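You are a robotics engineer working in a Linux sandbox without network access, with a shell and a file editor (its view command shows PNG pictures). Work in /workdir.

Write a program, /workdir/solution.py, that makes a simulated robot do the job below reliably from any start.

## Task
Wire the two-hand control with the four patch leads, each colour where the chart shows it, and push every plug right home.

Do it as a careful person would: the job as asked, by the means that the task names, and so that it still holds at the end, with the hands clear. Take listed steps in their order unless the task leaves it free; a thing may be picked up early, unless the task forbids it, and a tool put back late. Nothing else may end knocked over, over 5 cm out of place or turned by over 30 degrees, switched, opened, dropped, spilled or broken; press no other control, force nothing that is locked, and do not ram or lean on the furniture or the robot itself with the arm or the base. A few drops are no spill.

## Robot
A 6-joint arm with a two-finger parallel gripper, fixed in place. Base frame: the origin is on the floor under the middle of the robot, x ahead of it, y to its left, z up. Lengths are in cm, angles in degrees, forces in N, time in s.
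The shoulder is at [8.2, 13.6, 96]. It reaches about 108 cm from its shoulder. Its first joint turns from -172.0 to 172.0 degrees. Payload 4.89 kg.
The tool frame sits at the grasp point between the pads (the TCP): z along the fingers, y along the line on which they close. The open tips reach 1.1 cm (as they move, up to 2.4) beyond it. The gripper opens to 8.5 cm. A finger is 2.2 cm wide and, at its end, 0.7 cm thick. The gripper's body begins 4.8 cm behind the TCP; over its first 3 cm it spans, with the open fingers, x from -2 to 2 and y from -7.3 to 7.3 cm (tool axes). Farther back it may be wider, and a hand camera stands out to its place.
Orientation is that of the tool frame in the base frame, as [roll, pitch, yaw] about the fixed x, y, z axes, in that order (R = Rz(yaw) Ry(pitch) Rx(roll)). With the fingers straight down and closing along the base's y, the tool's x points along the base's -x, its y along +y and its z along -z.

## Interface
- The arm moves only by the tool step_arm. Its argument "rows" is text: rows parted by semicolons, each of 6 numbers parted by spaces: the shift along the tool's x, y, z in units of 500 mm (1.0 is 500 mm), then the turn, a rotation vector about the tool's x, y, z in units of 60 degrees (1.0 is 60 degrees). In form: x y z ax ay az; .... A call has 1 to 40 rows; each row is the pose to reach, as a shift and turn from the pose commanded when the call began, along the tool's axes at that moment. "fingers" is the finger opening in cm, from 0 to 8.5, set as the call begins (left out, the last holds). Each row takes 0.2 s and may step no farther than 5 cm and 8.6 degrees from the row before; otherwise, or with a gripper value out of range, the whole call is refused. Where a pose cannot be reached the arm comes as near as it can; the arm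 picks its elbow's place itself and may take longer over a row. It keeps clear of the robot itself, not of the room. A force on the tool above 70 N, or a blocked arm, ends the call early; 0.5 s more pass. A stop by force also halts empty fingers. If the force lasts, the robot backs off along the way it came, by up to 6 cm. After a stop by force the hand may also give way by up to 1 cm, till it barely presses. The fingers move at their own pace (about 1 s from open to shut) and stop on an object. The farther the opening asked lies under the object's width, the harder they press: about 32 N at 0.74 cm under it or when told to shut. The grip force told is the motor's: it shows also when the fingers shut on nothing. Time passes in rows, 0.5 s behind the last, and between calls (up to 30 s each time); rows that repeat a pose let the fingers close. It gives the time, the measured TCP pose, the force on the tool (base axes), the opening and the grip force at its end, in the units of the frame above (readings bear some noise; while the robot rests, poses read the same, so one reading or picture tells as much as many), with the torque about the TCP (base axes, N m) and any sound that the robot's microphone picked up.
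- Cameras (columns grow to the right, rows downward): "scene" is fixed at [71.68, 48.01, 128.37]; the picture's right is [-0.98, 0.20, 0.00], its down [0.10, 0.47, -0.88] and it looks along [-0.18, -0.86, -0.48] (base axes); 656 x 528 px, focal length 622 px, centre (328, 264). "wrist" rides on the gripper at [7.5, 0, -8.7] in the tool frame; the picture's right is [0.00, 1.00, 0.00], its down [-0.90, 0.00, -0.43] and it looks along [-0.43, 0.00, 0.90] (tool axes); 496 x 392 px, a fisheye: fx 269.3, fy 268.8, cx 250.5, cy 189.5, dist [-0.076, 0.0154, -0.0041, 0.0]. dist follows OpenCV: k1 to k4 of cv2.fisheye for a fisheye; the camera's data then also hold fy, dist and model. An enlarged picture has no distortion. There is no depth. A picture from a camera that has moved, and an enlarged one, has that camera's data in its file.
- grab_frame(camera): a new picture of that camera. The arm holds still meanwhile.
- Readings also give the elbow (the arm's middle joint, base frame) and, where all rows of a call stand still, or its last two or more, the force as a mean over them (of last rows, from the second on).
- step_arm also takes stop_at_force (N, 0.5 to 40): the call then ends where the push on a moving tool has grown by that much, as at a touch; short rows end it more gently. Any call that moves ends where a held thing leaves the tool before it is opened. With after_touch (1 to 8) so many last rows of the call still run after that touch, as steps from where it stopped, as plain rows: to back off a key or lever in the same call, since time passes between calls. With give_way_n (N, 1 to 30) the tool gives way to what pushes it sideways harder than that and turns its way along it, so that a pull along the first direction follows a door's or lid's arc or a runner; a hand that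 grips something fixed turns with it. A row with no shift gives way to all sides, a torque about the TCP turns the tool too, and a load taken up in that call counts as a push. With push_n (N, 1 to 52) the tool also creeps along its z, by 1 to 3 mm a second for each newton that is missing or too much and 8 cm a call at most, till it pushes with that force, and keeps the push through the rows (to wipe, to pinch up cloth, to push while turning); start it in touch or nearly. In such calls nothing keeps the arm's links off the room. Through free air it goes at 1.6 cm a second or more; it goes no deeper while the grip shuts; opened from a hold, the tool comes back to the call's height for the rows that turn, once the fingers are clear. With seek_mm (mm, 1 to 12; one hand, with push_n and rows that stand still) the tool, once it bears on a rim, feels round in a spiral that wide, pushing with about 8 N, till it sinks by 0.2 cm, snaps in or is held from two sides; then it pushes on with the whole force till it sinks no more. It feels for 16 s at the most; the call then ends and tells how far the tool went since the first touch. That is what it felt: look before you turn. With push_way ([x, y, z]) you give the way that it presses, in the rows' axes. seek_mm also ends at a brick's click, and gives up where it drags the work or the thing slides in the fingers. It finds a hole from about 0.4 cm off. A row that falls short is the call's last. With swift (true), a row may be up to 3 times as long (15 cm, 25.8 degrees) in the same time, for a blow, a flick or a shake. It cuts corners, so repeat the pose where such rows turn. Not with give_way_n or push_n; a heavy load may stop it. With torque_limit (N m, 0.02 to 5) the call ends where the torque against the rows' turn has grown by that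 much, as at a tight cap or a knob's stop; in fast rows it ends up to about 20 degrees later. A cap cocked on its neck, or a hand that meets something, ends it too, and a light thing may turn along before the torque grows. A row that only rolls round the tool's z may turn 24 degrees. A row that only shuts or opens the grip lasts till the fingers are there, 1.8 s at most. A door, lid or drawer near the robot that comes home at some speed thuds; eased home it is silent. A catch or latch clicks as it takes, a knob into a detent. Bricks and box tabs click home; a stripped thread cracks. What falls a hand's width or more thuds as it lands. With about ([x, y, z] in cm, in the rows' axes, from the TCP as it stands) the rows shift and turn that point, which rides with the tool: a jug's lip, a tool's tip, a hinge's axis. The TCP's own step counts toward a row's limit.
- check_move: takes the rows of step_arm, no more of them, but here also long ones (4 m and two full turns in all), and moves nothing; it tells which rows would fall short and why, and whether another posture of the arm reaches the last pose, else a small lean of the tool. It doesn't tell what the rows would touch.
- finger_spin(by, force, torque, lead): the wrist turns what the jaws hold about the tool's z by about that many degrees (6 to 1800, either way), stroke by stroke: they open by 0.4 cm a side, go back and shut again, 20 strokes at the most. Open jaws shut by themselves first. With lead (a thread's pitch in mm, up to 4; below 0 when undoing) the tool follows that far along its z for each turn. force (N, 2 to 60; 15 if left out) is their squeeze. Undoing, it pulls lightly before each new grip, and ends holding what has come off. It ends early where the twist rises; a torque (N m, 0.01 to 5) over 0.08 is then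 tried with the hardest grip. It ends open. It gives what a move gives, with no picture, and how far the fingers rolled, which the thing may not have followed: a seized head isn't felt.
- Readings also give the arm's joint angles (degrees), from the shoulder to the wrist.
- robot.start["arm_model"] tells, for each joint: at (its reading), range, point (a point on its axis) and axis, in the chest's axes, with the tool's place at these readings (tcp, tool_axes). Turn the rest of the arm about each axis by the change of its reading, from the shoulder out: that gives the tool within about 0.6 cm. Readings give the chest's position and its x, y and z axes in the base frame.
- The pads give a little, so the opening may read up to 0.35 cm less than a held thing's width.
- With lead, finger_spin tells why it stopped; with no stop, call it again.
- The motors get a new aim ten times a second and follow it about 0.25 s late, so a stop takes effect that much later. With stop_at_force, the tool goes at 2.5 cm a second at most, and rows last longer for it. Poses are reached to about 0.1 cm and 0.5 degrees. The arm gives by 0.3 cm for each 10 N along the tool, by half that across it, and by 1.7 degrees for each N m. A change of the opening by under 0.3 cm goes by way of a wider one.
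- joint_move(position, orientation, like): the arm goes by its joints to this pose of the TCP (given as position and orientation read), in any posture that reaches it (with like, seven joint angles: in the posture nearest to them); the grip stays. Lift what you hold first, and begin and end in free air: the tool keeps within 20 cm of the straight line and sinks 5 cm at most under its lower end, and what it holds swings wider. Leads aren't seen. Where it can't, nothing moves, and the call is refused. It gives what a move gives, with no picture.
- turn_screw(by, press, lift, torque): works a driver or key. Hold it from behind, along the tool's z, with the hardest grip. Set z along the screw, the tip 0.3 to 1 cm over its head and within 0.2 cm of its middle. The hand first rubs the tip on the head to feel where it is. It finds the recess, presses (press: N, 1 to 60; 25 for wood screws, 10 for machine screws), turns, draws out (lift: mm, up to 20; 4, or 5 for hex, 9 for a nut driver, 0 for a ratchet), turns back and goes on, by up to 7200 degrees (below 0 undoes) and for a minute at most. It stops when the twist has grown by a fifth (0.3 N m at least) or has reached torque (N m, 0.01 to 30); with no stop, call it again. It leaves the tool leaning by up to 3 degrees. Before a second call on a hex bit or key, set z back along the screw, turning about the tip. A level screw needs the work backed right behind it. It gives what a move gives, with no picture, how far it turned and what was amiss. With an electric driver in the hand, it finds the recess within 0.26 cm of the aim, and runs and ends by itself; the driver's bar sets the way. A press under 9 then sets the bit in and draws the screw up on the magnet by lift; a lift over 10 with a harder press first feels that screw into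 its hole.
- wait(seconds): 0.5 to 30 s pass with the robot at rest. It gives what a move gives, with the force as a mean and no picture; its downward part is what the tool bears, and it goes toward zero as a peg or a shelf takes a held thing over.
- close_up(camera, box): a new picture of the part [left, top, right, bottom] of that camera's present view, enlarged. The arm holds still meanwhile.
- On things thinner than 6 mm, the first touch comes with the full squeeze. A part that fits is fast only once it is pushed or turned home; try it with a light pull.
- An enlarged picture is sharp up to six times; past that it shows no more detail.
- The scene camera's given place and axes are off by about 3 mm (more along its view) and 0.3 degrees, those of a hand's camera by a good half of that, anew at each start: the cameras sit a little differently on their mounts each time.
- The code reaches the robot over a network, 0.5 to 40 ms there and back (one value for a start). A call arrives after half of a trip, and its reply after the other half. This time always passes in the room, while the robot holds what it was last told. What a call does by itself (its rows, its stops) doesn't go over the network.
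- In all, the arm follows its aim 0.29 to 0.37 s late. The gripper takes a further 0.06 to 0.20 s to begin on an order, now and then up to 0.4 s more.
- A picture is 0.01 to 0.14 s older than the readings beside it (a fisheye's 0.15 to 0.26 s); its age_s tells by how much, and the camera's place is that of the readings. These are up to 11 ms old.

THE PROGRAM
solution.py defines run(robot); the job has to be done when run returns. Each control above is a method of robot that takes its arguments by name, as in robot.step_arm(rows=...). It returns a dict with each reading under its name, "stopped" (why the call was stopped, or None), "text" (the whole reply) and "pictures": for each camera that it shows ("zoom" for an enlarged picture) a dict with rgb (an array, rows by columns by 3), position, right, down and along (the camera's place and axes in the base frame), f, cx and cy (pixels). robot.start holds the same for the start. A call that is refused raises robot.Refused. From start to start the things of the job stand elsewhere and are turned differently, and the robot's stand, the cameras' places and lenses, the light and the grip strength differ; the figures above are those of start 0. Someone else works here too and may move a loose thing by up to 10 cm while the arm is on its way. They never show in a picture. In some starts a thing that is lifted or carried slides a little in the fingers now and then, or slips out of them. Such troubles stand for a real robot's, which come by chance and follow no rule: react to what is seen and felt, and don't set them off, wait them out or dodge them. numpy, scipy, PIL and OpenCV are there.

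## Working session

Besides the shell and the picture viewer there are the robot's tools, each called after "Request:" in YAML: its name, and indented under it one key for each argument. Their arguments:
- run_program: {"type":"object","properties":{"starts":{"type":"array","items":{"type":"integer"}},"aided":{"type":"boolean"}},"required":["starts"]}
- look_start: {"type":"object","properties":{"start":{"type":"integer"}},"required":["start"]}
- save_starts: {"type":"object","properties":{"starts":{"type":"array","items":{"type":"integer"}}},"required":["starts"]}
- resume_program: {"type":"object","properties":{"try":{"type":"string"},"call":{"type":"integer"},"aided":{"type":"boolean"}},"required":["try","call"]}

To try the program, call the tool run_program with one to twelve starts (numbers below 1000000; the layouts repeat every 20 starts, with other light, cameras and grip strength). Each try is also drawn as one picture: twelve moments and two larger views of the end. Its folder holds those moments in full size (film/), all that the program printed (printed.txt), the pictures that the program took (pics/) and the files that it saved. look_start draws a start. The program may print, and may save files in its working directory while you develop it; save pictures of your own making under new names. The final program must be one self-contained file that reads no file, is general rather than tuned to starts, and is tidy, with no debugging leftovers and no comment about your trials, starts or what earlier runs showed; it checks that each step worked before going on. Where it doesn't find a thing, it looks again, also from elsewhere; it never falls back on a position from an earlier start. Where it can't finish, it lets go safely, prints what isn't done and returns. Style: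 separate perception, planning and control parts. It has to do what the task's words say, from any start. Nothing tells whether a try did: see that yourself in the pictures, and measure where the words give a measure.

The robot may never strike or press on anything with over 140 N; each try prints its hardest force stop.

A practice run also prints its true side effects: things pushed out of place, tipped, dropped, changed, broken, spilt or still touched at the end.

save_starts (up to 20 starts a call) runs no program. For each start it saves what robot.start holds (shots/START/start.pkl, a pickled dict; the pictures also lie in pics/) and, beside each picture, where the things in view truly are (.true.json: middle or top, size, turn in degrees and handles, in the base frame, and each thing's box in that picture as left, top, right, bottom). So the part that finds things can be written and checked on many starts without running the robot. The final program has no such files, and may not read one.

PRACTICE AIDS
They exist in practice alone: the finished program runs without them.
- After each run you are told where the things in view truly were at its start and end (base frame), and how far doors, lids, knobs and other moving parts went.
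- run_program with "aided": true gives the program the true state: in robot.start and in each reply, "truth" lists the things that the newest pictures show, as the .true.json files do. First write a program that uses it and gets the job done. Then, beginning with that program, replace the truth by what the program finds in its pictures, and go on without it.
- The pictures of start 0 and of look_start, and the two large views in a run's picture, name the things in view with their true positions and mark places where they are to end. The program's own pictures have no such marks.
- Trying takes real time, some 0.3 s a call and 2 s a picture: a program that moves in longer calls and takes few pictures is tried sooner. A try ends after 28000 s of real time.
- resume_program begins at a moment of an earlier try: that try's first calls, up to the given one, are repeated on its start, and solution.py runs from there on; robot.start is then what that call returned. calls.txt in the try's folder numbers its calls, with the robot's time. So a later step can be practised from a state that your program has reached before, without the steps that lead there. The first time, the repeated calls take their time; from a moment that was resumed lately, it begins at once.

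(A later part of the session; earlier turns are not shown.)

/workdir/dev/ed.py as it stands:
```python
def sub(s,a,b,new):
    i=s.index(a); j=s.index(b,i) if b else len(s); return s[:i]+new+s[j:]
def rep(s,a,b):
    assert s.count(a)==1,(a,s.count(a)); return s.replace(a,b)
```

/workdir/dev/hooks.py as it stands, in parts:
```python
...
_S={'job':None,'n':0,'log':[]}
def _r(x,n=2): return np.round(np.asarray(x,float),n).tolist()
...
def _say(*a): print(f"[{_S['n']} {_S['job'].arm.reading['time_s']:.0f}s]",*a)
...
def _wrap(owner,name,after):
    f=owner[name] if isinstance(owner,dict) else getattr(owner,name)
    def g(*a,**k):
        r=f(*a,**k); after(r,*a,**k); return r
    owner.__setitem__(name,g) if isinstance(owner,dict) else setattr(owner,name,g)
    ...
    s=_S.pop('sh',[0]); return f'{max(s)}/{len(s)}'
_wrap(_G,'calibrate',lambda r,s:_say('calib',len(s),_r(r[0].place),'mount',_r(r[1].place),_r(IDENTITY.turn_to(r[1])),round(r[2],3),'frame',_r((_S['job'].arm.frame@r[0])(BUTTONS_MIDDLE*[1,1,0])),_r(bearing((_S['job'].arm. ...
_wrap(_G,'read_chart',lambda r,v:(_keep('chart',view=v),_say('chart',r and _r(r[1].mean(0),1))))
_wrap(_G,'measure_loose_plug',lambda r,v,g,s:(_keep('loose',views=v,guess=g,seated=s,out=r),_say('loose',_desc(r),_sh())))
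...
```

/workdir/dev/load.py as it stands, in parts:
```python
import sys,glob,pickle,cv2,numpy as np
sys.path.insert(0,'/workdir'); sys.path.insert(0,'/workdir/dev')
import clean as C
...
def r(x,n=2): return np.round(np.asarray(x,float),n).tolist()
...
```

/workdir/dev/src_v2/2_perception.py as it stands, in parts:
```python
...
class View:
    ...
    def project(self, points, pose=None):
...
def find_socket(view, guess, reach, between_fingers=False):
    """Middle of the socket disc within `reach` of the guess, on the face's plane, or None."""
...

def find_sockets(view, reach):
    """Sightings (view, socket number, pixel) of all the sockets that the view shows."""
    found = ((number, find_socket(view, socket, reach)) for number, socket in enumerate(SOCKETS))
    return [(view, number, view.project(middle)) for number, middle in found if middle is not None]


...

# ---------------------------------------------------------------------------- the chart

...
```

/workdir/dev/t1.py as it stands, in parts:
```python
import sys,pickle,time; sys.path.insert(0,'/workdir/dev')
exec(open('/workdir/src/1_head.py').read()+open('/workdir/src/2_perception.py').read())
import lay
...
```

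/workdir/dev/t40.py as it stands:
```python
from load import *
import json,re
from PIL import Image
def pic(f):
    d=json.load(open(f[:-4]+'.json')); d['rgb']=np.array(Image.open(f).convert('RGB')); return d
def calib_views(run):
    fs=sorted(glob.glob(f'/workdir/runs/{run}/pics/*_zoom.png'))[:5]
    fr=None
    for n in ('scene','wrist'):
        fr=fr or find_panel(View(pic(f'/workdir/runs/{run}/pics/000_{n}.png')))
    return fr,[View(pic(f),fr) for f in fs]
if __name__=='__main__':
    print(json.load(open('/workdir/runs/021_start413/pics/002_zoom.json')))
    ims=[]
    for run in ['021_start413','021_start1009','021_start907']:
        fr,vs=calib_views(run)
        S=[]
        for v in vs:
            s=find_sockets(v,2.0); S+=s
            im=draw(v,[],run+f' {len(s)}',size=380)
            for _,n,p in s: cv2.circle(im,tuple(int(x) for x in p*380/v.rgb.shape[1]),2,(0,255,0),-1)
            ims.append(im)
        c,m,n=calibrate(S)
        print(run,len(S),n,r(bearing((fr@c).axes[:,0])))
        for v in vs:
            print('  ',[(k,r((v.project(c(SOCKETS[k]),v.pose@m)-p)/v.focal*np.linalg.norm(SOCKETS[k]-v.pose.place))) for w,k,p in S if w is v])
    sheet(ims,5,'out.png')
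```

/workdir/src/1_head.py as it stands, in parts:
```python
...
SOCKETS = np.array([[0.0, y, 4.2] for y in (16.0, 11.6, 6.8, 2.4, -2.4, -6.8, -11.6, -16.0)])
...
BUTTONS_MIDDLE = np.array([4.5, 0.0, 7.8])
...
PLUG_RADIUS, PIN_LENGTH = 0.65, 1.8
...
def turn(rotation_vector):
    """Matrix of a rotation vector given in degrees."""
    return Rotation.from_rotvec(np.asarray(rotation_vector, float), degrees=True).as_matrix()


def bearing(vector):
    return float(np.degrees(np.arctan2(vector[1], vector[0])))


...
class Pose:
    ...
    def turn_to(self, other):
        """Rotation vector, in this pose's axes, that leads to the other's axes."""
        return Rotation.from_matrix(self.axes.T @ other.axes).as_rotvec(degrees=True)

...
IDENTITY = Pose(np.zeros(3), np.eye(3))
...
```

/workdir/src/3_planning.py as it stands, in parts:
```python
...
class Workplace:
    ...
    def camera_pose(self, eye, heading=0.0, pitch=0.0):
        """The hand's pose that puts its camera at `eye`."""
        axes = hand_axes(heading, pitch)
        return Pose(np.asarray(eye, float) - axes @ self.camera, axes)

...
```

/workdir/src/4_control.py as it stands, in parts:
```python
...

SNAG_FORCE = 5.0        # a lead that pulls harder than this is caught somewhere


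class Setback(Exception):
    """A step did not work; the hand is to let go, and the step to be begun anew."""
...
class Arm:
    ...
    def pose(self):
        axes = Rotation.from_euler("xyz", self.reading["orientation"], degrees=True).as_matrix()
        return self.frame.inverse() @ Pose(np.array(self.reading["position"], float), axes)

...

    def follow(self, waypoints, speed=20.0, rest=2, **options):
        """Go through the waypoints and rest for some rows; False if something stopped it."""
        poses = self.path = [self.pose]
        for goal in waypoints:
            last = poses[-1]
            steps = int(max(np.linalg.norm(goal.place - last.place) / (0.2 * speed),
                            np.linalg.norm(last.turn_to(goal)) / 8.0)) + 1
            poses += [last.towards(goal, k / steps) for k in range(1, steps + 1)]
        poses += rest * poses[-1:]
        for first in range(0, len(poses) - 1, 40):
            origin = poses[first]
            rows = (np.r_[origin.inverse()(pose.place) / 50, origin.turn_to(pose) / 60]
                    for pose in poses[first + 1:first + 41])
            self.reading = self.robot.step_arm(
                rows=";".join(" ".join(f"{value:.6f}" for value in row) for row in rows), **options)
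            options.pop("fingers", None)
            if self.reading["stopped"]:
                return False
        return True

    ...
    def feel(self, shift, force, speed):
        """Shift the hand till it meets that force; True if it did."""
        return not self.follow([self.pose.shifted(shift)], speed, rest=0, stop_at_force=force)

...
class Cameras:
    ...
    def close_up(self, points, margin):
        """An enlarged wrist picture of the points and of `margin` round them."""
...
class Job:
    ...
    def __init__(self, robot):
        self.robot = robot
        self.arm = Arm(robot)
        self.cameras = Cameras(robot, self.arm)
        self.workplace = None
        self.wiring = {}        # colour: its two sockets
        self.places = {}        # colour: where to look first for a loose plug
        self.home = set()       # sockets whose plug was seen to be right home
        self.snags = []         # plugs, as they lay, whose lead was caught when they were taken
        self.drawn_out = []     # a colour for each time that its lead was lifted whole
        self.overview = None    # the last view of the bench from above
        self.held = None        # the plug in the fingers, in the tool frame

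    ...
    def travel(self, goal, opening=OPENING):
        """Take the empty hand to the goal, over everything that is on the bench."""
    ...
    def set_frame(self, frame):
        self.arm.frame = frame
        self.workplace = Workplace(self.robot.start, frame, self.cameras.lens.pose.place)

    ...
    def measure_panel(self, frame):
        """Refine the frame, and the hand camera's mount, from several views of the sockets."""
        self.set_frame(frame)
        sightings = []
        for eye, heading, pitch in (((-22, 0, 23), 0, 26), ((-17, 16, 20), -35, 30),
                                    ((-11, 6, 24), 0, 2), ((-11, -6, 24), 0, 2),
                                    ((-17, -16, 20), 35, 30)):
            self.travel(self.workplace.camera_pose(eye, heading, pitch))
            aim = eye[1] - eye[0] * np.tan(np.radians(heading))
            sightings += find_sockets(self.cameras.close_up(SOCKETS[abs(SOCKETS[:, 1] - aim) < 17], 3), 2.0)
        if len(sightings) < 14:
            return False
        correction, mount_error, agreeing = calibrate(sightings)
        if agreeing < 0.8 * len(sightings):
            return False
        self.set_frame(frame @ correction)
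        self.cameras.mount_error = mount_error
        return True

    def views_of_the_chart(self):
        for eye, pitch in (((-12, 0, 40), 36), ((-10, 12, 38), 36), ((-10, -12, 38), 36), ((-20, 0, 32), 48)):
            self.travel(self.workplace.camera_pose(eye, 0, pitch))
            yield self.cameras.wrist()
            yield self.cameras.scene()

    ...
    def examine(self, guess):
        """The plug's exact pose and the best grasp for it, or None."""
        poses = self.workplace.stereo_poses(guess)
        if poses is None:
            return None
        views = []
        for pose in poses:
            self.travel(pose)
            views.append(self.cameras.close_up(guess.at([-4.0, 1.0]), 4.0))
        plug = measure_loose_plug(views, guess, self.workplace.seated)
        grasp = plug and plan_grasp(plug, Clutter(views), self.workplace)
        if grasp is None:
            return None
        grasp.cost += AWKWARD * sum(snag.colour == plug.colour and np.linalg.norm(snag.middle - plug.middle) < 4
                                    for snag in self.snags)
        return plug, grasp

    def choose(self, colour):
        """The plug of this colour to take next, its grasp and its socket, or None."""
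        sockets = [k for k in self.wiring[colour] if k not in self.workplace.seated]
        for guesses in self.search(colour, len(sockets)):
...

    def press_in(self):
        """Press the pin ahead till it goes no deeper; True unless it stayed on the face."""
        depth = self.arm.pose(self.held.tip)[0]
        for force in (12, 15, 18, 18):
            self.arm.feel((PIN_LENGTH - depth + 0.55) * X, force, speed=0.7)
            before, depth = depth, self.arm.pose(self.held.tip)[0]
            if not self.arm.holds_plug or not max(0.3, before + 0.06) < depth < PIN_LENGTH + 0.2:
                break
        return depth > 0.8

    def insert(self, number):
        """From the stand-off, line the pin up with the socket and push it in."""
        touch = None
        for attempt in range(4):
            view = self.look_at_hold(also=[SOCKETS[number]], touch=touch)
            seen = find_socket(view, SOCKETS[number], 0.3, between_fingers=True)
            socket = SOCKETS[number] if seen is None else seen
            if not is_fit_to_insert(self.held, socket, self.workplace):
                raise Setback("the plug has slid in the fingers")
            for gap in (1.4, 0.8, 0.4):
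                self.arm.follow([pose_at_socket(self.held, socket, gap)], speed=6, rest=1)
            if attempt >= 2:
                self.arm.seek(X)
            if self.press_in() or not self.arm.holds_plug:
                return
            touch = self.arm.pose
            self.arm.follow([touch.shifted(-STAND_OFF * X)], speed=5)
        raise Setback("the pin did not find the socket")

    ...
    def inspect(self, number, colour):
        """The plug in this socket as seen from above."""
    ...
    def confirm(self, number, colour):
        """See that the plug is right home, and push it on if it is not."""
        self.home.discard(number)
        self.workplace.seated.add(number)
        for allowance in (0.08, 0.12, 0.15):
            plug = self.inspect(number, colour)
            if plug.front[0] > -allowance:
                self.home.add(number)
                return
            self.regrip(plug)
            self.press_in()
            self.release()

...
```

View /workdir/v/out.png

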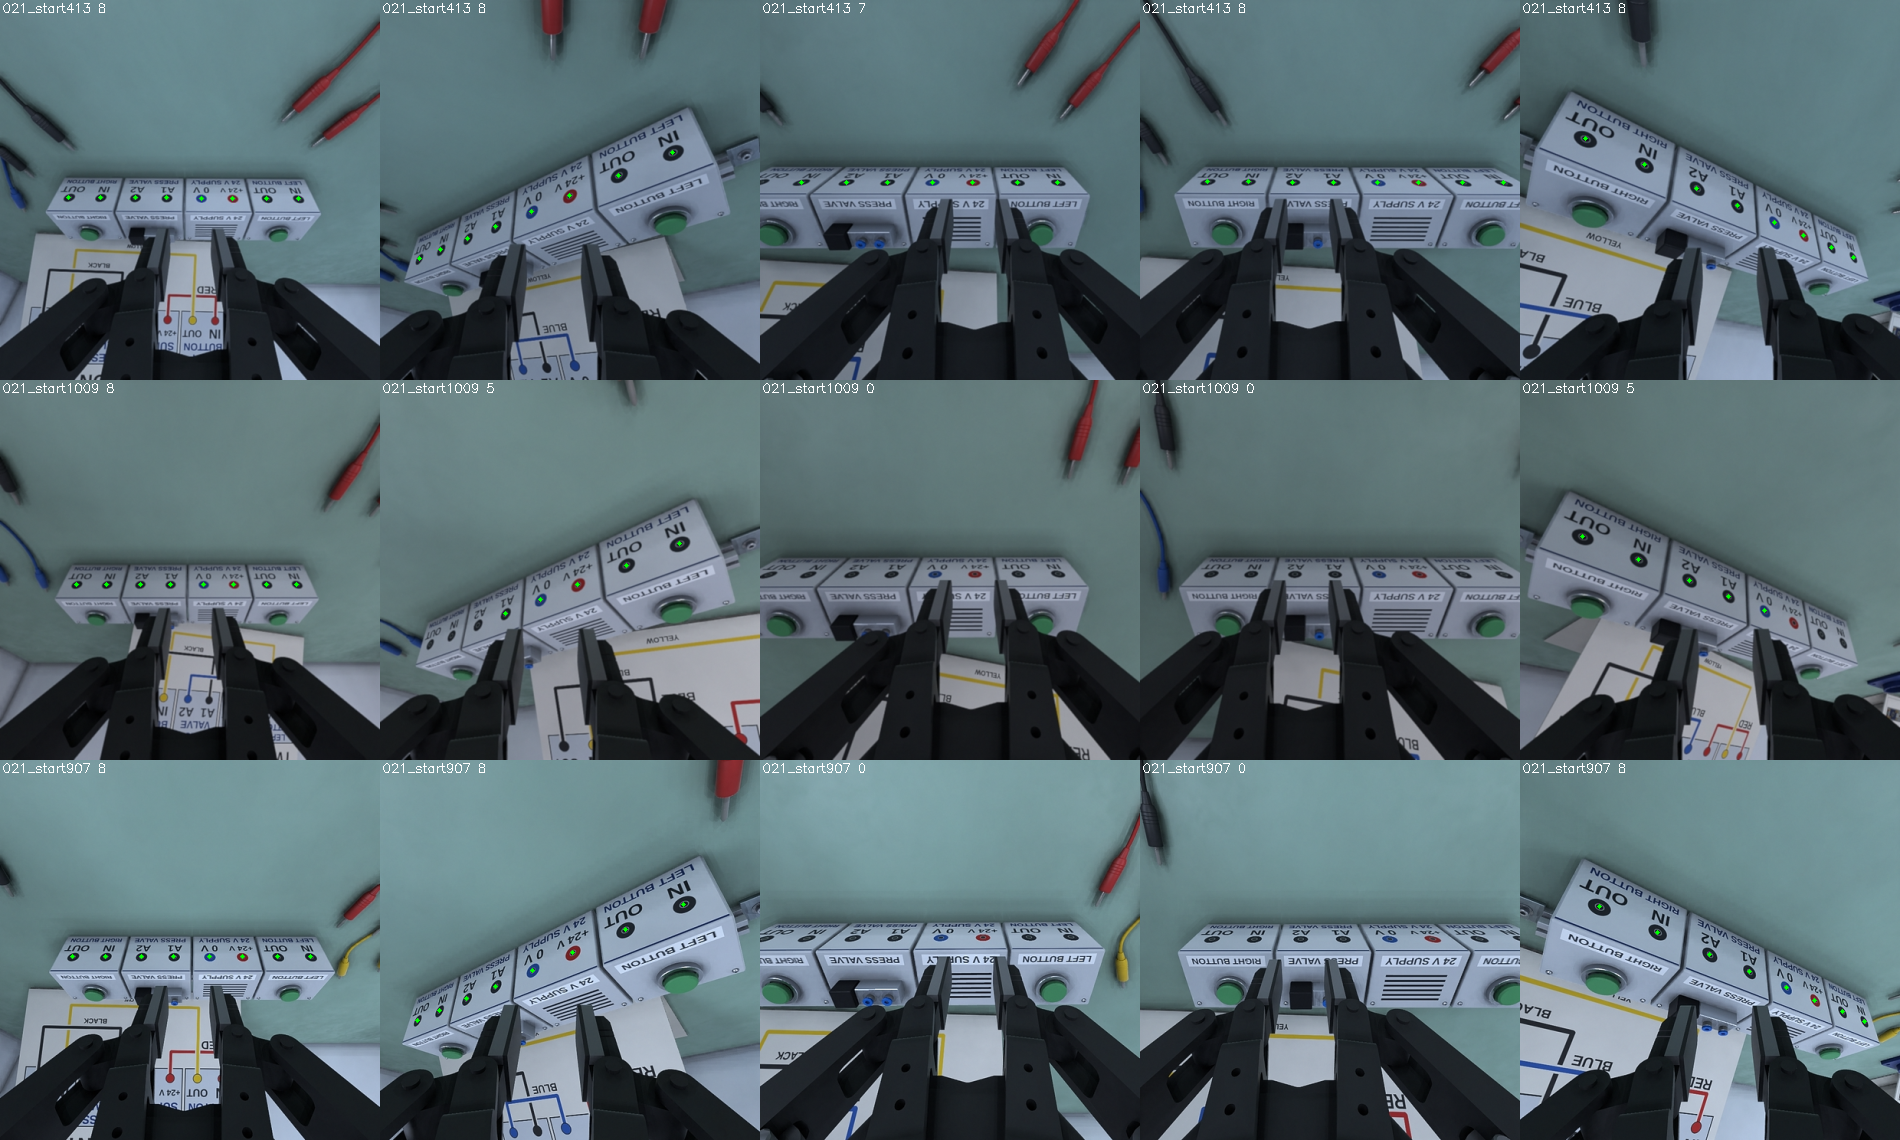

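```bash
cd /workdir; cat > dev/t41.py <<'E'
import glob,re,ast,collections,numpy as np
C=collections.Counter(); det=[]
for f in sorted(glob.glob('/workdir/data/0[12]*/log.txt')):
    L=open(f).read().splitlines()
    for k,l in enumerate(L):
        if 'press True' in l and 'trail' in l and 'regrip' not in L[k-1]:
            t=ast.literal_eval(l[l.index('trail')+6:])
            i=max([j for j,p in enumerate(t) if p[0]<0.2] or [-1]); t=t[i+1:]
            key=tuple('snap' if len(p)>3 else '-' for p in t); C[key]+=1
            if key and key[0]=='-' : det.append((f.split('/')[-2],[p[0] for p in t],key))
print(C)
for d in det: print(d)
E
python3 dev/t41.py | tail -70
```

```text
Counter({('snap', '-'): 206, ('-', 'snap', '-'): 56, ('-', 'snap', '-', '-'): 11, ('snap', '-', '-'): 9, ('snap', '-', '-', '-'): 3, ('-', '-', 'snap', '-'): 2})
('018_start12', [1.42, 1.71, 1.72], ('-', 'snap', '-'))
('018_start12', [1.61, 1.84, 1.87], ('-', 'snap', '-'))
('018_start14', [1.39, 1.78, 1.79], ('-', 'snap', '-'))
('018_start14', [1.57, 1.72, 1.84, 1.84], ('-', 'snap', '-', '-'))
('018_start14', [1.52, 1.72, 1.72], ('-', 'snap', '-'))
('018_start15', [1.63, 1.82, 1.82], ('-', 'snap', '-'))
('018_start15', [1.57, 1.82, 1.91, 2.26], ('-', 'snap', '-', '-'))
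('018_start15', [1.54, 1.75, 1.94, 2.24], ('-', 'snap', '-', '-'))
('018_start16', [1.61, 1.81, 1.82], ('-', 'snap', '-'))
('018_start17', [1.46, 1.73, 1.82, 1.95], ('-', '-', 'snap', '-'))
('018_start17', [1.57, 1.8, 1.88, 2.43], ('-', 'snap', '-', '-'))
('018_start18', [1.63, 1.81, 1.86], ('-', 'snap', '-'))
('018_start18', [1.46, 1.76, 1.76], ('-', 'snap', '-'))
('018_start19', [1.64, 1.83, 1.86], ('-', 'snap', '-'))
('018_start3', [1.63, 1.83, 1.85], ('-', 'snap', '-'))
('018_start3', [1.59, 1.83, 1.84], ('-', 'snap', '-'))
('018_start4', [1.58, 1.78, 1.78], ('-', 'snap', '-'))
('018_start4', [1.43, 1.74, 1.73], ('-', 'snap', '-'))
('018_start4', [1.55, 1.78, 1.79], ('-', 'snap', '-'))
('018_start7', [1.16, 1.25, 1.67, 1.67], ('-', '-', 'snap', '-'))
('018_start7', [1.6, 1.75, 1.78], ('-', 'snap', '-'))
('018_start8', [1.31, 1.83, 1.84], ('-', 'snap', '-'))
('020_start22', [1.62, 1.85, 1.86], ('-', 'snap', '-'))
('020_start22', [1.57, 1.76, 1.76], ('-', 'snap', '-'))
('020_start22', [1.6, 1.83, 1.84], ('-', 'snap', '-'))
('020_start22', [1.57, 1.82, 1.83], ('-', 'snap', '-'))
('020_start26', [1.39, 1.76, 1.76], ('-', 'snap', '-'))
('020_start27', [1.53, 1.77, 1.77], ('-', 'snap', '-'))
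('020_start27', [1.53, 1.69, 1.7], ('-', 'snap', '-'))
('020_start29', [1.62, 1.8, 1.8], ('-', 'snap', '-'))
('020_start29', [1.59, 1.75, 1.92, 2.37], ('-', 'snap', '-', '-'))
('020_start30', [1.51, 1.76, 1.81], ('-', 'snap', '-'))
('020_start31', [1.53, 1.78, 1.78], ('-', 'snap', '-'))
('020_start31', [1.49, 1.81, 1.81], ('-', 'snap', '-'))
('020_start31', [1.53, 1.81, 1.81], ('-', 'snap', '-'))
('020_start32', [1.39, 1.77, 1.77], ('-', 'snap', '-'))
('020_start32', [1.59, 1.79, 1.8], ('-', 'snap', '-'))
('020_start32', [1.6, 1.86, 1.88], ('-', 'snap', '-'))
('020_start32', [1.62, 1.83, 1.84], ('-', 'snap', '-'))
('020_start36', [1.57, 1.8, 1.79], ('-', 'snap', '-'))
('020_start36', [1.58, 1.78, 1.8], ('-', 'snap', '-'))
('020_start36', [1.53, 1.71, 1.72], ('-', 'snap', '-'))
('020_start36', [1.49, 1.78, 1.78], ('-', 'snap', '-'))
('020_start39', [1.52, 1.8, 1.79], ('-', 'snap', '-'))
('020_start39', [1.58, 1.75, 1.77], ('-', 'snap', '-'))
('021_start1009', [1.77, 1.84, 1.95, 2.06], ('-', 'snap', '-', '-'))
('021_start1116', [1.54, 1.78, 1.86, 2.22], ('-', 'snap', '-', '-'))
('021_start1202', [1.59, 1.8, 1.87, 2.16], ('-', 'snap', '-', '-'))
('021_start1202', [1.59, 1.77, 1.82], ('-', 'snap', '-'))
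('021_start204', [1.56, 1.8, 2.08], ('-', 'snap', '-'))
('021_start204', [1.51, 1.85, 1.94, 2.29], ('-', 'snap', '-', '-'))
('021_start204', [1.59, 1.81, 2.02], ('-', 'snap', '-'))
('021_start308', [1.53, 1.71, 1.74], ('-', 'snap', '-'))
('021_start308', [1.56, 1.79, 1.79], ('-', 'snap', '-'))
('021_start308', [1.64, 1.78, 1.79], ('-', 'snap', '-'))
('021_start308', [1.59, 1.79, 1.8], ('-', 'snap', '-'))
('021_start413', [1.46, 1.7, 1.71], ('-', 'snap', '-'))
('021_start413', [1.42, 1.65, 1.67], ('-', 'snap', '-'))
('021_start514', [1.54, 1.78, 1.8], ('-', 'snap', '-'))
('021_start514', [1.63, 1.8, 1.82], ('-', 'snap', '-'))
('021_start615', [1.54, 1.75, 1.75], ('-', 'snap', '-'))
('021_start615', [1.63, 1.82, 1.84], ('-', 'snap', '-'))
('021_start717', [1.58, 1.74, 1.8, 2.32], ('-', 'snap', '-', '-'))
('021_start717', [1.52, 1.76, 1.77], ('-', 'snap', '-'))
('021_start717', [1.56, 1.8, 1.88, 2.19], ('-', 'snap', '-', '-'))
('021_start818', [1.57, 1.8, 1.81], ('-', 'snap', '-'))
('021_start818', [1.55, 1.79, 1.79], ('-', 'snap', '-'))
('021_start907', [1.49, 1.74, 1.74], ('-', 'snap', '-'))
('021_start907', [1.46, 1.75, 1.76], ('-', 'snap', '-'))
```

```bash
cd /workdir; rm -rf dev/src_v3; cp -r src dev/src_v3; cat dev/ed.py; sed -n 17,31p runs/021_start413/log.txt | cut -c1-200; cat src/3_planning.py
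```

```text
def sub(s,a,b,new):
    i=s.index(a); j=s.index(b,i) if b else len(s); return s[:i]+new+s[j:]
def rep(s,a,b):
    assert s.count(a)==1,(a,s.count(a)); return s.replace(a,b)
[49 82s] survey [-7.0, -11.0] black(-6,-20 h-40 0.97)
[53 87s] loose black c[-5.68, -20.63, 0.62] h-42 s0.2 ERR[-0.17, 0.09, -0.22] dh1 ds0.2 0.85/1
[53 87s] grasp (1.5, 2.6, True, [-0.49, 0.0, 2.1], [0.13, -0.12, -0.98])
[57 95s] held False black c[-5.7, -20.64, 0.62] h-41 s-0.0 ERR[-0.12, 0.15, -0.13] dh-0 ds-0.0 0.98/1 moved [0.01, 0.0, 0.02] w 1.3
[59 106s] held False black c[-5.88, -15.96, 4.15] h-0 s5.6 ERR[0.03, 0.09, 0.01] dh-0 ds5.6 0.86/1 moved [-0.3, 0.07, -0.38] w 1.3
[59 106s] socket [0.0, 0.01, -0.08]
[63 112s] press False [0.06, -15.92, 4.03] w 1.3 trail [[1.7, -2.43, 4.13], [-3.42, -16.05, 3.99], [-1.37, -15.95, 4.14], [-0.8, -16.0, 4.13], [-0.46, -15.92, 4.1], [0.06, -15.92, 4.03]]
[65 114s] held True black c[-6.09, -15.9, 4.01] h1 s-2.1 ERR[-0.11, 0.08, -0.14] dh1 ds2.9 0.86/1 moved [0.1, 0.04, 0.16] w 1.3
[65 114s] socket [0.0, 0.0, -0.11]
[69 120s] press False [-0.01, -15.98, 4.09] w 1.3 trail [[0.06, -15.92, 4.03], [-3.3, -15.91, 4.08], [-1.39, -15.98, 4.08], [-0.8, -16.01, 4.14], [-0.41, -15.91, 4.12], [-0.01, -15.98, 4.09]]
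[71 121s] held True black c[-6.03, -15.98, 3.97] h0 s-3.1 ERR[-0.12, 0.06, -0.17] dh1 ds-0.1 0.98/1 moved [0.09, -0.03, 0.24] w 1.3
[71 121s] socket [0.0, -0.02, -0.11]
[75 125s] !! stopped in row 3: it sank and bears again, or is held from two sides; the commanded pose is now the measured one snap
[76 132s] press True [1.72, -16.04, 3.99] w 1.3 trail [[-3.27, -15.93, 4.08], [-1.45, -16.04, 4.09], [-0.86, -16.04, 4.06], [-0.3, -16.07, 4.1], [1.71, -16.04, 4.01, 'snap'], [1.72, -16.04, 3.99]]
[80 137s] seat black c[-1.05, -16.03, 4.19] h0 s-0.6 ERR[-0.17, 0.11, -0.16] dh0 ds-0.6 1.0/1

# ======================================================================================
# Planning
# ======================================================================================

TRAVEL_HEIGHT = 14.0
STAND_OFF = 3.4         # from the pin's tip to the face, where the hold is checked
TETHER = 26.0           # how far from its seated end a lead's other plug may be taken
TRAIL = 17.0            # how far behind a carried plug the other one is dragged
AWKWARD = 9.0           # the cost of a grasp that had better be avoided
STATIONS = np.array([[-8, 24], [-8, -24], [8, -33], [8, 33], [-9, 0], [-16, 40], [-16, -38],
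                     [-20, 12], [-20, -12], [8, 0], [20, 40], [20, -38]], float)


def hand_points(opening, camera):
    """Points on the hand's outside, in the tool frame."""
    half = opening / 2
    depths = np.r_[np.arange(-9.0, 2.0, 0.8), FINGER_REACH]
    wide = np.interp(depths, [-7.1, -2.6, -1.3, 1.3, FINGER_REACH],
                     [6.9, half + 3.0, half + 1.7, half + 1.5, half + FINGER_THICKNESS])
    thick = np.interp(depths, [-9.0, -7.5, -3.0, -1.3], [3.8, 2.0, 2.0, FINGER_HALF_WIDTH])
    linkage = [np.column_stack([a * thick, b * wide, depths])
               for a in (-1, 0, 1) for b in (-1, -0.7, 0.7, 1)]
    cube = np.array(list(itertools.product((-1, 0, 1), repeat=3)))
    return np.concatenate(linkage + [camera + [0.8, 0, -1.4] + 2.3 * cube,
                                     [-5.0, 0, -10.5] + cube * [1.3, 2.0, 2.5]])


class Workplace:
    """Knows which poses of the hand keep it and the arm clear of the fixed things."""

    def __init__(self, start, frame, camera):
        model = start["arm_model"]
        joints, axes = np.array(model["point"]), np.array(model["axis"])
        self.shoulder = frame.inverse()(joints[0] + start["chest position"])
        self.hand_offset = (joints[6] - joints[0]) @ axes[1]
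        self.upper_arm = np.linalg.norm(np.cross(joints[3] - joints[1], axes[1]))
        self.forearm = np.linalg.norm(np.cross(joints[4] - joints[3], axes[1]))
        self.wrist_link = abs((joints[6] - joints[5]) @ axes[5])
        self.hand_length = (model["tcp"] - joints[5]) @ axes[6]
        self.camera = camera
        self.clearance = 1.3    # kept from the wall, the sill and the chart
        self.chart = None
        self.seated = set()

    def place_chart(self, dots):
        axes = turn(bearing(np.cross(dots[0] - dots[-1], Z)) * Z) @ turn(CHART_LEAN * Y)
        self.chart = Pose(dots.mean(0) - axes[:, 2] * CHART_DOT_HEIGHT / axes[2, 2], axes)

    def is_open_bench(self, point, eye):
        """Whether the line of sight to this point ends on the bench, and not on the chart."""
        near, far = self.chart.inverse()([eye, point])
        crossing = near + (far - near) * near[0] / (near[0] - far[0])
        on_chart = near[0] < 0 < far[0] and abs(crossing[1]) < CHART_WIDTH / 2
        return not on_chart and point[0] > BENCH_EDGE - 3 and point[1] > WALL[1, 1]

    def arm_heading(self, pose):
        outward = pose(-self.hand_length * Z) - self.shoulder
        return bearing(outward) - np.degrees(np.arcsin(min(self.hand_offset / np.hypot(*outward[:2]), 1)))

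    def wrist_turn(self, pose):
        """How far the last joint is from the middle of its range."""
        return (bearing(pose.axes[:, 1]) - 90 - self.arm_heading(pose) + 180) % 360 - 180

    def arm_points(self, pose):
        """Points on the middle lines of wrist and forearm, or None if out of reach."""
        forward, left, _ = turn(self.arm_heading(pose) * Z).T
        top = pose(-self.hand_length * Z)
        wrist = top + self.wrist_link * unit(np.cross(left, pose.axes[:, 2])) - self.hand_offset * left
        stretch = wrist - self.shoulder
        span = np.linalg.norm(stretch)
        if not 16 < span < self.upper_arm + self.forearm - 1.5 or abs(self.wrist_turn(pose)) > 163:
            return None
        rise = np.arctan2(stretch[2], stretch @ forward) + np.arccos(
            (span ** 2 + self.upper_arm ** 2 - self.forearm ** 2) / (2 * span * self.upper_arm))
        elbow = self.shoulder + self.upper_arm * (np.cos(rise) * forward + np.sin(rise) * Z)
        return np.concatenate([np.linspace(pose(-11 * Z), top, 5), np.linspace(wrist, elbow, 14),
                               [wrist - 3.2 * left]])

    def allows(self, pose, opening=OPENING, margin=0.3):
        arm = self.arm_points(pose)
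        if arm is None:
            return False
        hand = pose(hand_points(opening, self.camera))
        for points, radius in ((arm, ARM_RADIUS), (hand, 0)):
            room = radius + self.clearance + margin
            if min(box_distance(points, box).min() for box in (SILL, WALL)) < room:
                return False
            board = np.array([[0, -CHART_WIDTH / 2, 0], [15, CHART_WIDTH / 2, CHART_LENGTH]])
            if self.chart is not None and box_distance(self.chart.inverse()(points), board).min() < room:
                return False
        plugs = [SOCKETS[k] + [[-4.2, -0.6, -0.6], [0, 0.6, 0.6]] for k in self.seated]
        return all(box_distance(hand, box).min() >= margin for box in [PANEL, PANEL_FITTINGS, RAIL] + plugs)

    def is_covered(self, plug):
        """Whether a seated plug, or the stiff start of its cable, is right over this one."""
        points = plug.at(np.linspace(-4.0, PIN_LENGTH, 12))
        return any(box_distance(points, SOCKETS[k] + [[-8.0, -0.5, -5.0], [0, 0.5, -0.5]]).min() < 0.4
                   for k in self.seated)

    def route(self, here, there):
        """Waypoints to `there` that turn the wrist the way its range allows."""
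        swing = self.wrist_turn(there) - self.wrist_turn(here)
        if abs(swing) < 100:
            return [there]
        midway = hand_axes(bearing(here.axes[:, 1]) - 90 + swing / 2)
        return [Pose((here.place + there.place) / 2, midway), there]

    def camera_pose(self, eye, heading=0.0, pitch=0.0):
        """The hand's pose that puts its camera at `eye`."""
        axes = hand_axes(heading, pitch)
        return Pose(np.asarray(eye, float) - axes @ self.camera, axes)

    def survey_pose(self, spot):
        for limit, (back, height, pitch) in itertools.product(
                (-33, -28, -22), ((0, 33, -8), (3, 38, -3), (9, 38, 8), (16, 38, 18))):
            pose = self.camera_pose([spot[0] - back, np.clip(spot[1], limit, 45), height], 0, pitch)
            if self.allows(pose, margin=2.0):
                return pose
        return None

    def stereo_poses(self, plug):
        """Two poses that show the plug from its left and from its right, or None."""
        own = bearing(plug.axis)
        side = unit(np.cross(Z, plug.axis))
        inward = -np.sign(plug.middle[1]) * Y
        for shift, (height, back, pitch), heading in itertools.product(
                (0, 3, 6, 9, 12), ((19, 3, 0), (23, 4, 0), (22, 9, 10), (27, 12, 12)),
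                (own, 0.7 * own, 0.4 * own, 0, 45 * inward[1])):
            eye = plug.middle + height * Z + shift * inward - back * turn(heading * Z) @ X
            poses = [self.camera_pose(eye + sign * 0.3 * height * side, heading, pitch) for sign in (1, -1)]
            if all(self.allows(pose, margin=1.5) for pose in poses) \
                    and abs(self.wrist_turn(poses[0]) - self.wrist_turn(poses[1])) < 90:
                return poses
        return None


@dataclass
class Grasp:
    pose: Pose
    opening: float
    cost: float
    fit_to_insert: bool     # else it only serves to move the plug to a better place

    @property
    def hover(self):
        return self.pose.shifted(-3.0 * self.pose.axes[:, 2])


def grasp_options(plug):
    """All ways to take the plug across its body, the most wanted first."""
    slope = float(np.degrees(np.arcsin(plug.axis[2])))
    options = []
    for place, pitch, roll, skew, play, shallow in itertools.product(
            (GRIP_PLACE, -2.5, -1.6, -0.8, -3.2), (0, 10, 20, 30, -15, -30), (0, -6, 6, -11, 11),
            (0, -15, 15, -30, 30), (1.3, 0.6), (False, True)):
        opening = 2 * PLUG_RADIUS + play + 2.6 * np.tan(np.radians(abs(skew)))
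        point = plug.at(place)
        axes = hand_axes(bearing(plug.axis) + skew, np.clip(slope + pitch, -35, 30), roll)
        sag = FINGER_HALF_WIDTH * abs(axes[2, 0]) + (opening / 2 + FINGER_THICKNESS) * abs(axes[2, 1])
        depth = min((max(point[2], PLUG_RADIUS) - 0.09 - sag) / -axes[2, 2], 0.56)
        tilt = np.degrees(np.arcsin(-plug.axis @ axes[:, 2]))
        corner = 0.6 * FINGER_HALF_WIDTH * np.tan(np.radians(abs(tilt)))
        if shallow:
            depth = min(depth, 0.22 - corner)
        if depth + corner < 0.15:
            continue
        fit_to_insert = -2.6 < place < -1.5 and -21 < tilt < 8
        cost = (abs(place - GRIP_PLACE) + abs(pitch) / 15 + abs(roll) / 15 + abs(skew) / 10
                + 0.5 * (play < 1) + 4 * (0.56 - min(depth + corner, 0.56)) + 3 * (not fit_to_insert))
        pose = Pose(point - (FINGER_REACH - depth) * axes[:, 2], axes)
        options.append(Grasp(pose, opening, cost, fit_to_insert))
    return sorted(options, key=lambda grasp: grasp.cost)


def hindrance(grasp, plug, clutter):
    """A cost for what lies where the fingers come down and close."""
    asides = np.arange(PLUG_RADIUS + 0.12, grasp.opening / 2 + FINGER_THICKNESS + 0.1, 0.15)
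    points = grasp.pose(np.stack(np.meshgrid(
        np.linspace(-1.15, 1.15, 12), np.r_[asides, -asides],
        FINGER_REACH - np.array([0.1, 1.2, 1.7, 2.2, 2.8, 3.4, 4.0, 4.6])), -1).reshape(-1, 3))
    offsets = points - plug.front
    radial = offsets - np.outer(offsets @ plug.axis, plug.axis)
    filled = clutter.fills(points) & (np.linalg.norm(radial[:, :2], axis=1) > PLUG_RADIUS + 0.1)
    below, above = np.sum(filled & (radial[:, 2] < -0.2)), np.sum(filled & (radial[:, 2] > 0.5))
    return min(0.5 * below, 5.0) + min(0.5 * above, 6.0) + 0.03 * (below + above)


def plan_grasp(plug, clutter, workplace):
    """The best grasp that is clear of the fixed things, or None."""
    best = None
    for grasp in grasp_options(plug):
        if best is not None and grasp.cost >= best.cost:
            break
        way = [grasp.pose] + [grasp.hover.shifted(rise * Z) for rise in (0, 4, 8, 12)]
        if all(workplace.allows(pose, grasp.opening) for pose in way):
            grasp.cost += hindrance(grasp, plug, clutter)
            if best is None or grasp.cost < best.cost:
                best = grasp
    if best is not None and workplace.is_covered(plug):
        best.cost += AWKWARD
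    return best


def order_of_leads(wiring, places):
    """Those that lie near their sockets first; the longest link last, to lie on top."""
    def distance(colour):
        goal = SOCKETS[wiring[colour]].mean(0)
        return np.linalg.norm(places[colour][:2] - goal[:2]) if colour in places else np.inf

    longest = max(wiring, key=lambda colour: np.ptp(wiring[colour]))
    return sorted(wiring, key=lambda colour: (colour == longest, distance(colour)))


def plan_first_end(plugs, sockets, seated):
    """For each plug the socket that suits it as the lead's first end, the best pair first.

    The other plug stays or trails behind.  It should not come to lie under a seated lead,
    and the lead should not be crossed.
    """
    def cost(plug, number):
        own, goal = plug.middle[1], SOCKETS[number, 1]
        other = next((p.middle[1] for p in plugs if p is not plug), own)
        trailing = np.clip(other, goal - TRAIL, goal + TRAIL)
        crowding = sum(max(7 - abs(trailing - SOCKETS[k, 1]), 0) for k in [number, *seated])
        passed_over = (other - own) * (other - goal) < 0
        twisted = (other - goal) * (SOCKETS[sockets, 1].mean() - goal) < 0
        return crowding + 5 * passed_over + 3 * twisted + 0.1 * abs(own - goal)

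    pairs = [(plug, min(sockets, key=lambda number: cost(plug, number))) for plug in plugs]
    return sorted(pairs, key=lambda pair: cost(*pair))


def levelling_pitch(held):
    """The hand's pitch at which the held plug is level."""
    return float(np.degrees(np.arctan2(held.axis[2], -held.axis[0])))


def pose_at_socket(held, socket, gap):
    """The hand's pose that holds the pin square before the socket, `gap` from the face."""
    axes = hand_axes(0, levelling_pitch(held))
    return Pose(socket - gap * X - axes @ held.tip, axes)


def is_fit_to_insert(held, socket, workplace):
    """Whether the plug is held firmly, and so that it can go right home."""
    gripped = -held.front[0] / held.axis[0]
    deepest = held.at(gripped + np.array([-0.6, 0.6]))[:, 2].min()
    return (-20 < levelling_pitch(held) < 28 and -3.1 < gripped < -1.3 and deepest < FINGER_REACH
            and workplace.allows(pose_at_socket(held, socket, -PIN_LENGTH), 2 * PLUG_RADIUS, 0.15))


def plan_carry(here, goal, workplace, trailing):
    """Waypoints from a grasp to `goal`, over the seated leads.

    If the lead's other end is `trailing`, and the way is long, the hand rises till the
    lead's loop is off the bench, and draws that end out from beside the panel.
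    """
    far = trailing and (np.linalg.norm(goal.place - here.place) > 16 or here.place[0] > -3)
    height = max(21.0 if far else 11.0 if trailing else 15.0, here.place[2] + 5)
    backward = unit(here.axes[:, 0] * [1, 1, 0]) * (4 if far else 1)
    lifted = here.shifted(-2 * here.axes[:, 2])
    raised = Pose(np.r_[(lifted.place + backward)[:2], height], here.axes)
    if not all(workplace.allows(lifted.towards(raised, share), 2 * PLUG_RADIUS) for share in (0.2, 0.4, 0.7)):
        raised = Pose(np.r_[lifted.place[:2], height], here.axes)
    above = Pose(np.r_[goal.place[:2] - [4 if far else 1, 0], min(height, 16.0)], goal.axes)
    return [lifted, raised] + workplace.route(raised, above) + [goal.shifted(3 * Z), goal]


def plan_lay_down(held, here, overview, workplace, anchor):
    """The hand's pose that lays the held plug on bare bench, easy to take again, or None."""
    clutter = Clutter([overview])
    best, best_cost = None, np.inf
    for x, y, heading in itertools.product((-7, -10, -13), range(-28, 33, 2), (0, -40, 40)):
        spot = np.array([x, y, PLUG_RADIUS])
        if anchor is not None and not 5 < np.linalg.norm(spot - anchor) < TETHER:
            continue
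        ground = plane_grid(spot - 0.3 * Z, *turn(heading * Z).T[:2], 4, 2.4, 0.3).reshape(-1, 3)
        cost = (200 * clutter.fills(ground).mean() + 20 * np.mean(~overview.shows(ground))
                + np.linalg.norm(spot - here.place) + abs(heading) / 15)
        axes = hand_axes(heading, np.clip(levelling_pitch(held), -25, 25))
        pose = Pose(spot - axes @ held.middle, axes)
        if cost < best_cost and workplace.allows(pose) \
                and workplace.allows(Pose(spot + 1.8 * Z, hand_axes(heading)), margin=1.2):
            best, best_cost = pose, cost
    return best


def plan_draw_out(here, goal):
    """Waypoints that lift a whole lead by one plug and lay its other end beside the panel."""
    beside = np.sign(goal.place[1]) * (PANEL[1, 1] + 10)
    places = ((-9, here.place[1], 12), (-10, here.place[1], 44), (-9, beside, 44), (-9, beside, 33),
              (-8, goal.place[1], 14))
    return [Pose(np.array(place, float), goal.axes) for place in places] + [goal.shifted(3 * Z), goal]
```

```bash
cd /workdir; cat > dev/e50.py <<'E'
import sys; sys.path.insert(0,'/workdir/dev')
from ed import *
p='/workdir/src/2_perception.py'; s=open(p).read()
s=sub(s,'def find_sockets(view, reach):','# ---------------------------------------------------------------------------- the chart','''def find_sockets(views, guesses, reach):
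    """Sightings (view, socket number, pixel) of all the sockets that the views show."""
    found = ((view, number, find_socket(view, guess, reach))
             for view in views for number, guess in enumerate(guesses))
    return [(view, number, view.project(middle)) for view, number, middle in found if middle is not None]


def calibrate(views):
    """Corrections of the panel frame and of the camera's mount from views of the sockets, or None."""
    def corrections(p):
        return Pose(p[:3], turn(p[3] * Z)), Pose(p[4:7], turn(p[7:]))

    def misfits(p):
        panel, mount = corrections(p)
        return np.array([(view.project(panel(SOCKETS[number]), view.pose @ mount) - pixel) / view.focal
                         * np.linalg.norm(SOCKETS[number] - view.pose.place)
                         for view, number, pixel in sightings])

    state = np.zeros(10)
    for reach, loss in ((2.0, "soft_l1"), (2.0, "soft_l1"), (0.8, "cauchy")):
        sightings = find_sockets(views, corrections(state)[0](SOCKETS), reach)
        if len(sightings) < 4:
            return None
        state = least_squares(lambda p: np.r_[misfits(p).ravel() / 0.02, p[4:] / 0.2], state,
                              loss=loss, f_scale=2).x
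    agreeing = np.sum(np.linalg.norm(misfits(state), axis=1) < 0.08)
    return corrections(state) if agreeing >= max(14, 0.8 * len(sightings)) else None


''')
open(p,'w').write(s)
p='/workdir/src/4_control.py'; s=open(p).read()
s=sub(s,'        sightings = []\n        for eye, heading','    def views_of_the_chart','''        views = []
        for eye, heading, pitch in (((-22, 0, 23), 0, 26), ((-17, 16, 20), -35, 30),
                                    ((-11, 14, 24), 0, 2), ((-11, -14, 24), 0, 2),
                                    ((-17, -16, 20), 35, 30)):
            self.travel(self.workplace.camera_pose(eye, heading, pitch))
            aim = eye[1] - eye[0] * np.tan(np.radians(heading))
            views.append(self.cameras.close_up(SOCKETS[abs(SOCKETS[:, 1] - aim) < 17], 3))
        corrections = calibrate(views)
        if corrections is None:
            return False
        self.set_frame(frame @ corrections[0])
        self.cameras.mount_error = corrections[1]
        return True

''')
s=sub(s,'    def press_in(self):','    def insert(self','''    def press_in(self):
        """Press the pin ahead till it has snapped in and goes no deeper; False if it stayed on the face."""
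        depth, snapped = self.arm.pose(self.held.tip)[0], False
        for force in (12, 15, 18, 18):
            self.arm.feel((PIN_LENGTH - depth + 0.55) * X, force, speed=0.7)
            before, depth = depth, self.arm.pose(self.held.tip)[0]
            snapped = snapped or self.arm.heard("snap")
            if not (self.arm.holds_plug and 0.3 < depth < PIN_LENGTH + 0.2) or (snapped and depth < before + 0.06):
                break
        return depth > 0.8

''')
s=rep(s,'''    def follow(self, waypoints''','''    def heard(self, sound):
        return sound in (self.reading.get("heard") or "")

    def follow(self, waypoints''')
s=sub(s,'        for allowance in (0.08','                self.home.add(number)','''        for pushes in range(3):
            plug = self.inspect(number, colour)
            if pushes:
                self.stops[number] = np.clip(plug.front[0], -FACE_TOLERANCE, 0)
            if plug.front[0] > self.stops[number] - HOME_TOLERANCE:
''')
s=rep(s,'''        self.snags = [] ''','''        self.stops = np.zeros(len(SOCKETS))     # how deep a firm push takes a plug in each socket
        self.snags = [] ''')
s=rep(s,'''is caught somewhere
''','''is caught somewhere
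HOME_TOLERANCE = 0.08   # how far short of its stop a plug may seem to be
FACE_TOLERANCE = 0.12   # how far that stop may lie before the face as it was measured
''')
open(p,'w').write(s)
p='/workdir/dev/hooks.py'; s=open(p).read()
s=sub(s,"_wrap(_G,'calibrate'","_wrap(_G,'read_chart'","""_wrap(_G,'find_sockets',lambda r,*a:_S.setdefault('ns',[]).append(len(r)))
_wrap(_G,'calibrate',lambda r,s:_say('calib',_S.pop('ns'),r and (_r(r[0].place),'mount',_r(r[1].place),_r(IDENTITY.turn_to(r[1])),'frame',_r((_S['job'].arm.frame@r[0])(BUTTONS_MIDDLE*[1,1,0])),_r(bearing((_S['job'].arm.frame@r[0]).axes[:,0])))))
""")
open(p,'w').write(s)
E
python3 dev/e50.py; sh mk.sh; cd dev; cat > t42.py <<'E'
from t40 import *
import time
f0=C.find_sockets; ns=[]
def fs(*a):
    x=f0(*a); ns.append(len(x)); return x
C.find_sockets=fs
for d in sorted(glob.glob('/workdir/runs/02[01]_*')):
    run=d.split('/')[-1]; fr,vs=calib_views(run); ns.clear(); t=time.time()
    c,m=C.calibrate(vs); print(run,ns,r((fr@c).place),r(bearing((fr@c).axes[:,0])),r(m.place),r(time.time()-t))
E
python3 t42.py
```

```text
020_start20 [39, 39, 39] [61.55, -40.21, 73.98] -44.97 [0.02, 0.05, -0.11] 2.09
020_start21 [39, 39, 39] [58.1, -29.76, 73.92] -44.87 [-0.11, -0.06, -0.13] 2.07
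020_start22 [38, 38, 38] [51.01, -29.64, 73.96] -44.98 [0.16, -0.04, -0.01] 2.0
020_start25 [38, 39, 38] [57.82, -29.73, 73.98] -44.91 [0.03, 0.02, 0.11] 2.08
020_start26 [38, 38, 38] [54.42, -40.21, 73.89] -44.97 [-0.02, -0.0, -0.34] 2.02
020_start27 [38, 40, 40] [64.97, -36.69, 73.89] -45.04 [-0.04, 0.1, -0.13] 2.14
020_start29 [39, 39, 39] [51.02, -36.76, 73.94] -45.02 [0.18, -0.08, 0.11] 2.04
020_start30 [39, 39, 39] [40.43, -40.34, 73.9] -45.08 [0.05, -0.15, 0.22] 2.11
020_start31 [39, 39, 39] [61.42, -40.23, 73.97] -45.01 [-0.04, -0.11, -0.1] 2.19
020_start32 [38, 38, 38] [43.97, -43.65, 73.86] -45.06 [0.01, 0.1, 0.03] 2.36
020_start36 [38, 39, 39] [54.4, -40.25, 73.93] -44.96 [0.04, 0.06, 0.21] 2.45
020_start39 [40, 40, 40] [57.97, -44.04, 73.91] -44.98 [-0.25, -0.04, 0.03] 2.51
021_start1009 [18, 40, 40] [50.83, -36.91, 73.93] -44.99 [0.09, -0.14, -0.07] 2.2
021_start103 [38, 38, 38] [57.98, -43.9, 73.94] -45.1 [-0.01, 0.07, -0.15] 2.09
021_start1116 [38, 38, 38] [54.42, -40.19, 73.99] -44.92 [0.02, 0.11, -0.01] 1.94
021_start1202 [29, 38, 38] [50.95, -29.75, 73.93] -44.91 [-0.11, -0.0, -0.06] 2.2
021_start204 [39, 39, 39] [43.74, -36.7, 73.92] -44.97 [-0.2, -0.12, -0.04] 2.11
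021_start308 [40, 40, 40] [51.03, -43.73, 73.88] -44.98 [0.02, -0.17, -0.61] 2.32
021_start413 [39, 39, 39] [68.59, -40.16, 73.86] -44.75 [-0.09, -0.09, 0.14] 2.4
021_start514 [38, 40, 40] [54.27, -33.31, 73.95] -44.94 [-0.09, -0.21, 0.09] 2.63
021_start615 [39, 39, 39] [54.34, -40.43, 73.95] -45.06 [-0.06, 0.1, 0.0] 2.59
021_start717 [36, 38, 38] [58.02, -50.89, 73.93] -45.08 [-0.03, -0.02, -0.39] 2.41
021_start818 [38, 38, 38] [50.94, -36.91, 73.96] -45.09 [-0.1, 0.05, 0.16] 2.59
021_start907 [24, 38, 38] [65.13, -36.67, 73.92] -45.03 [0.25, 0.06, -0.01] 2.38
```

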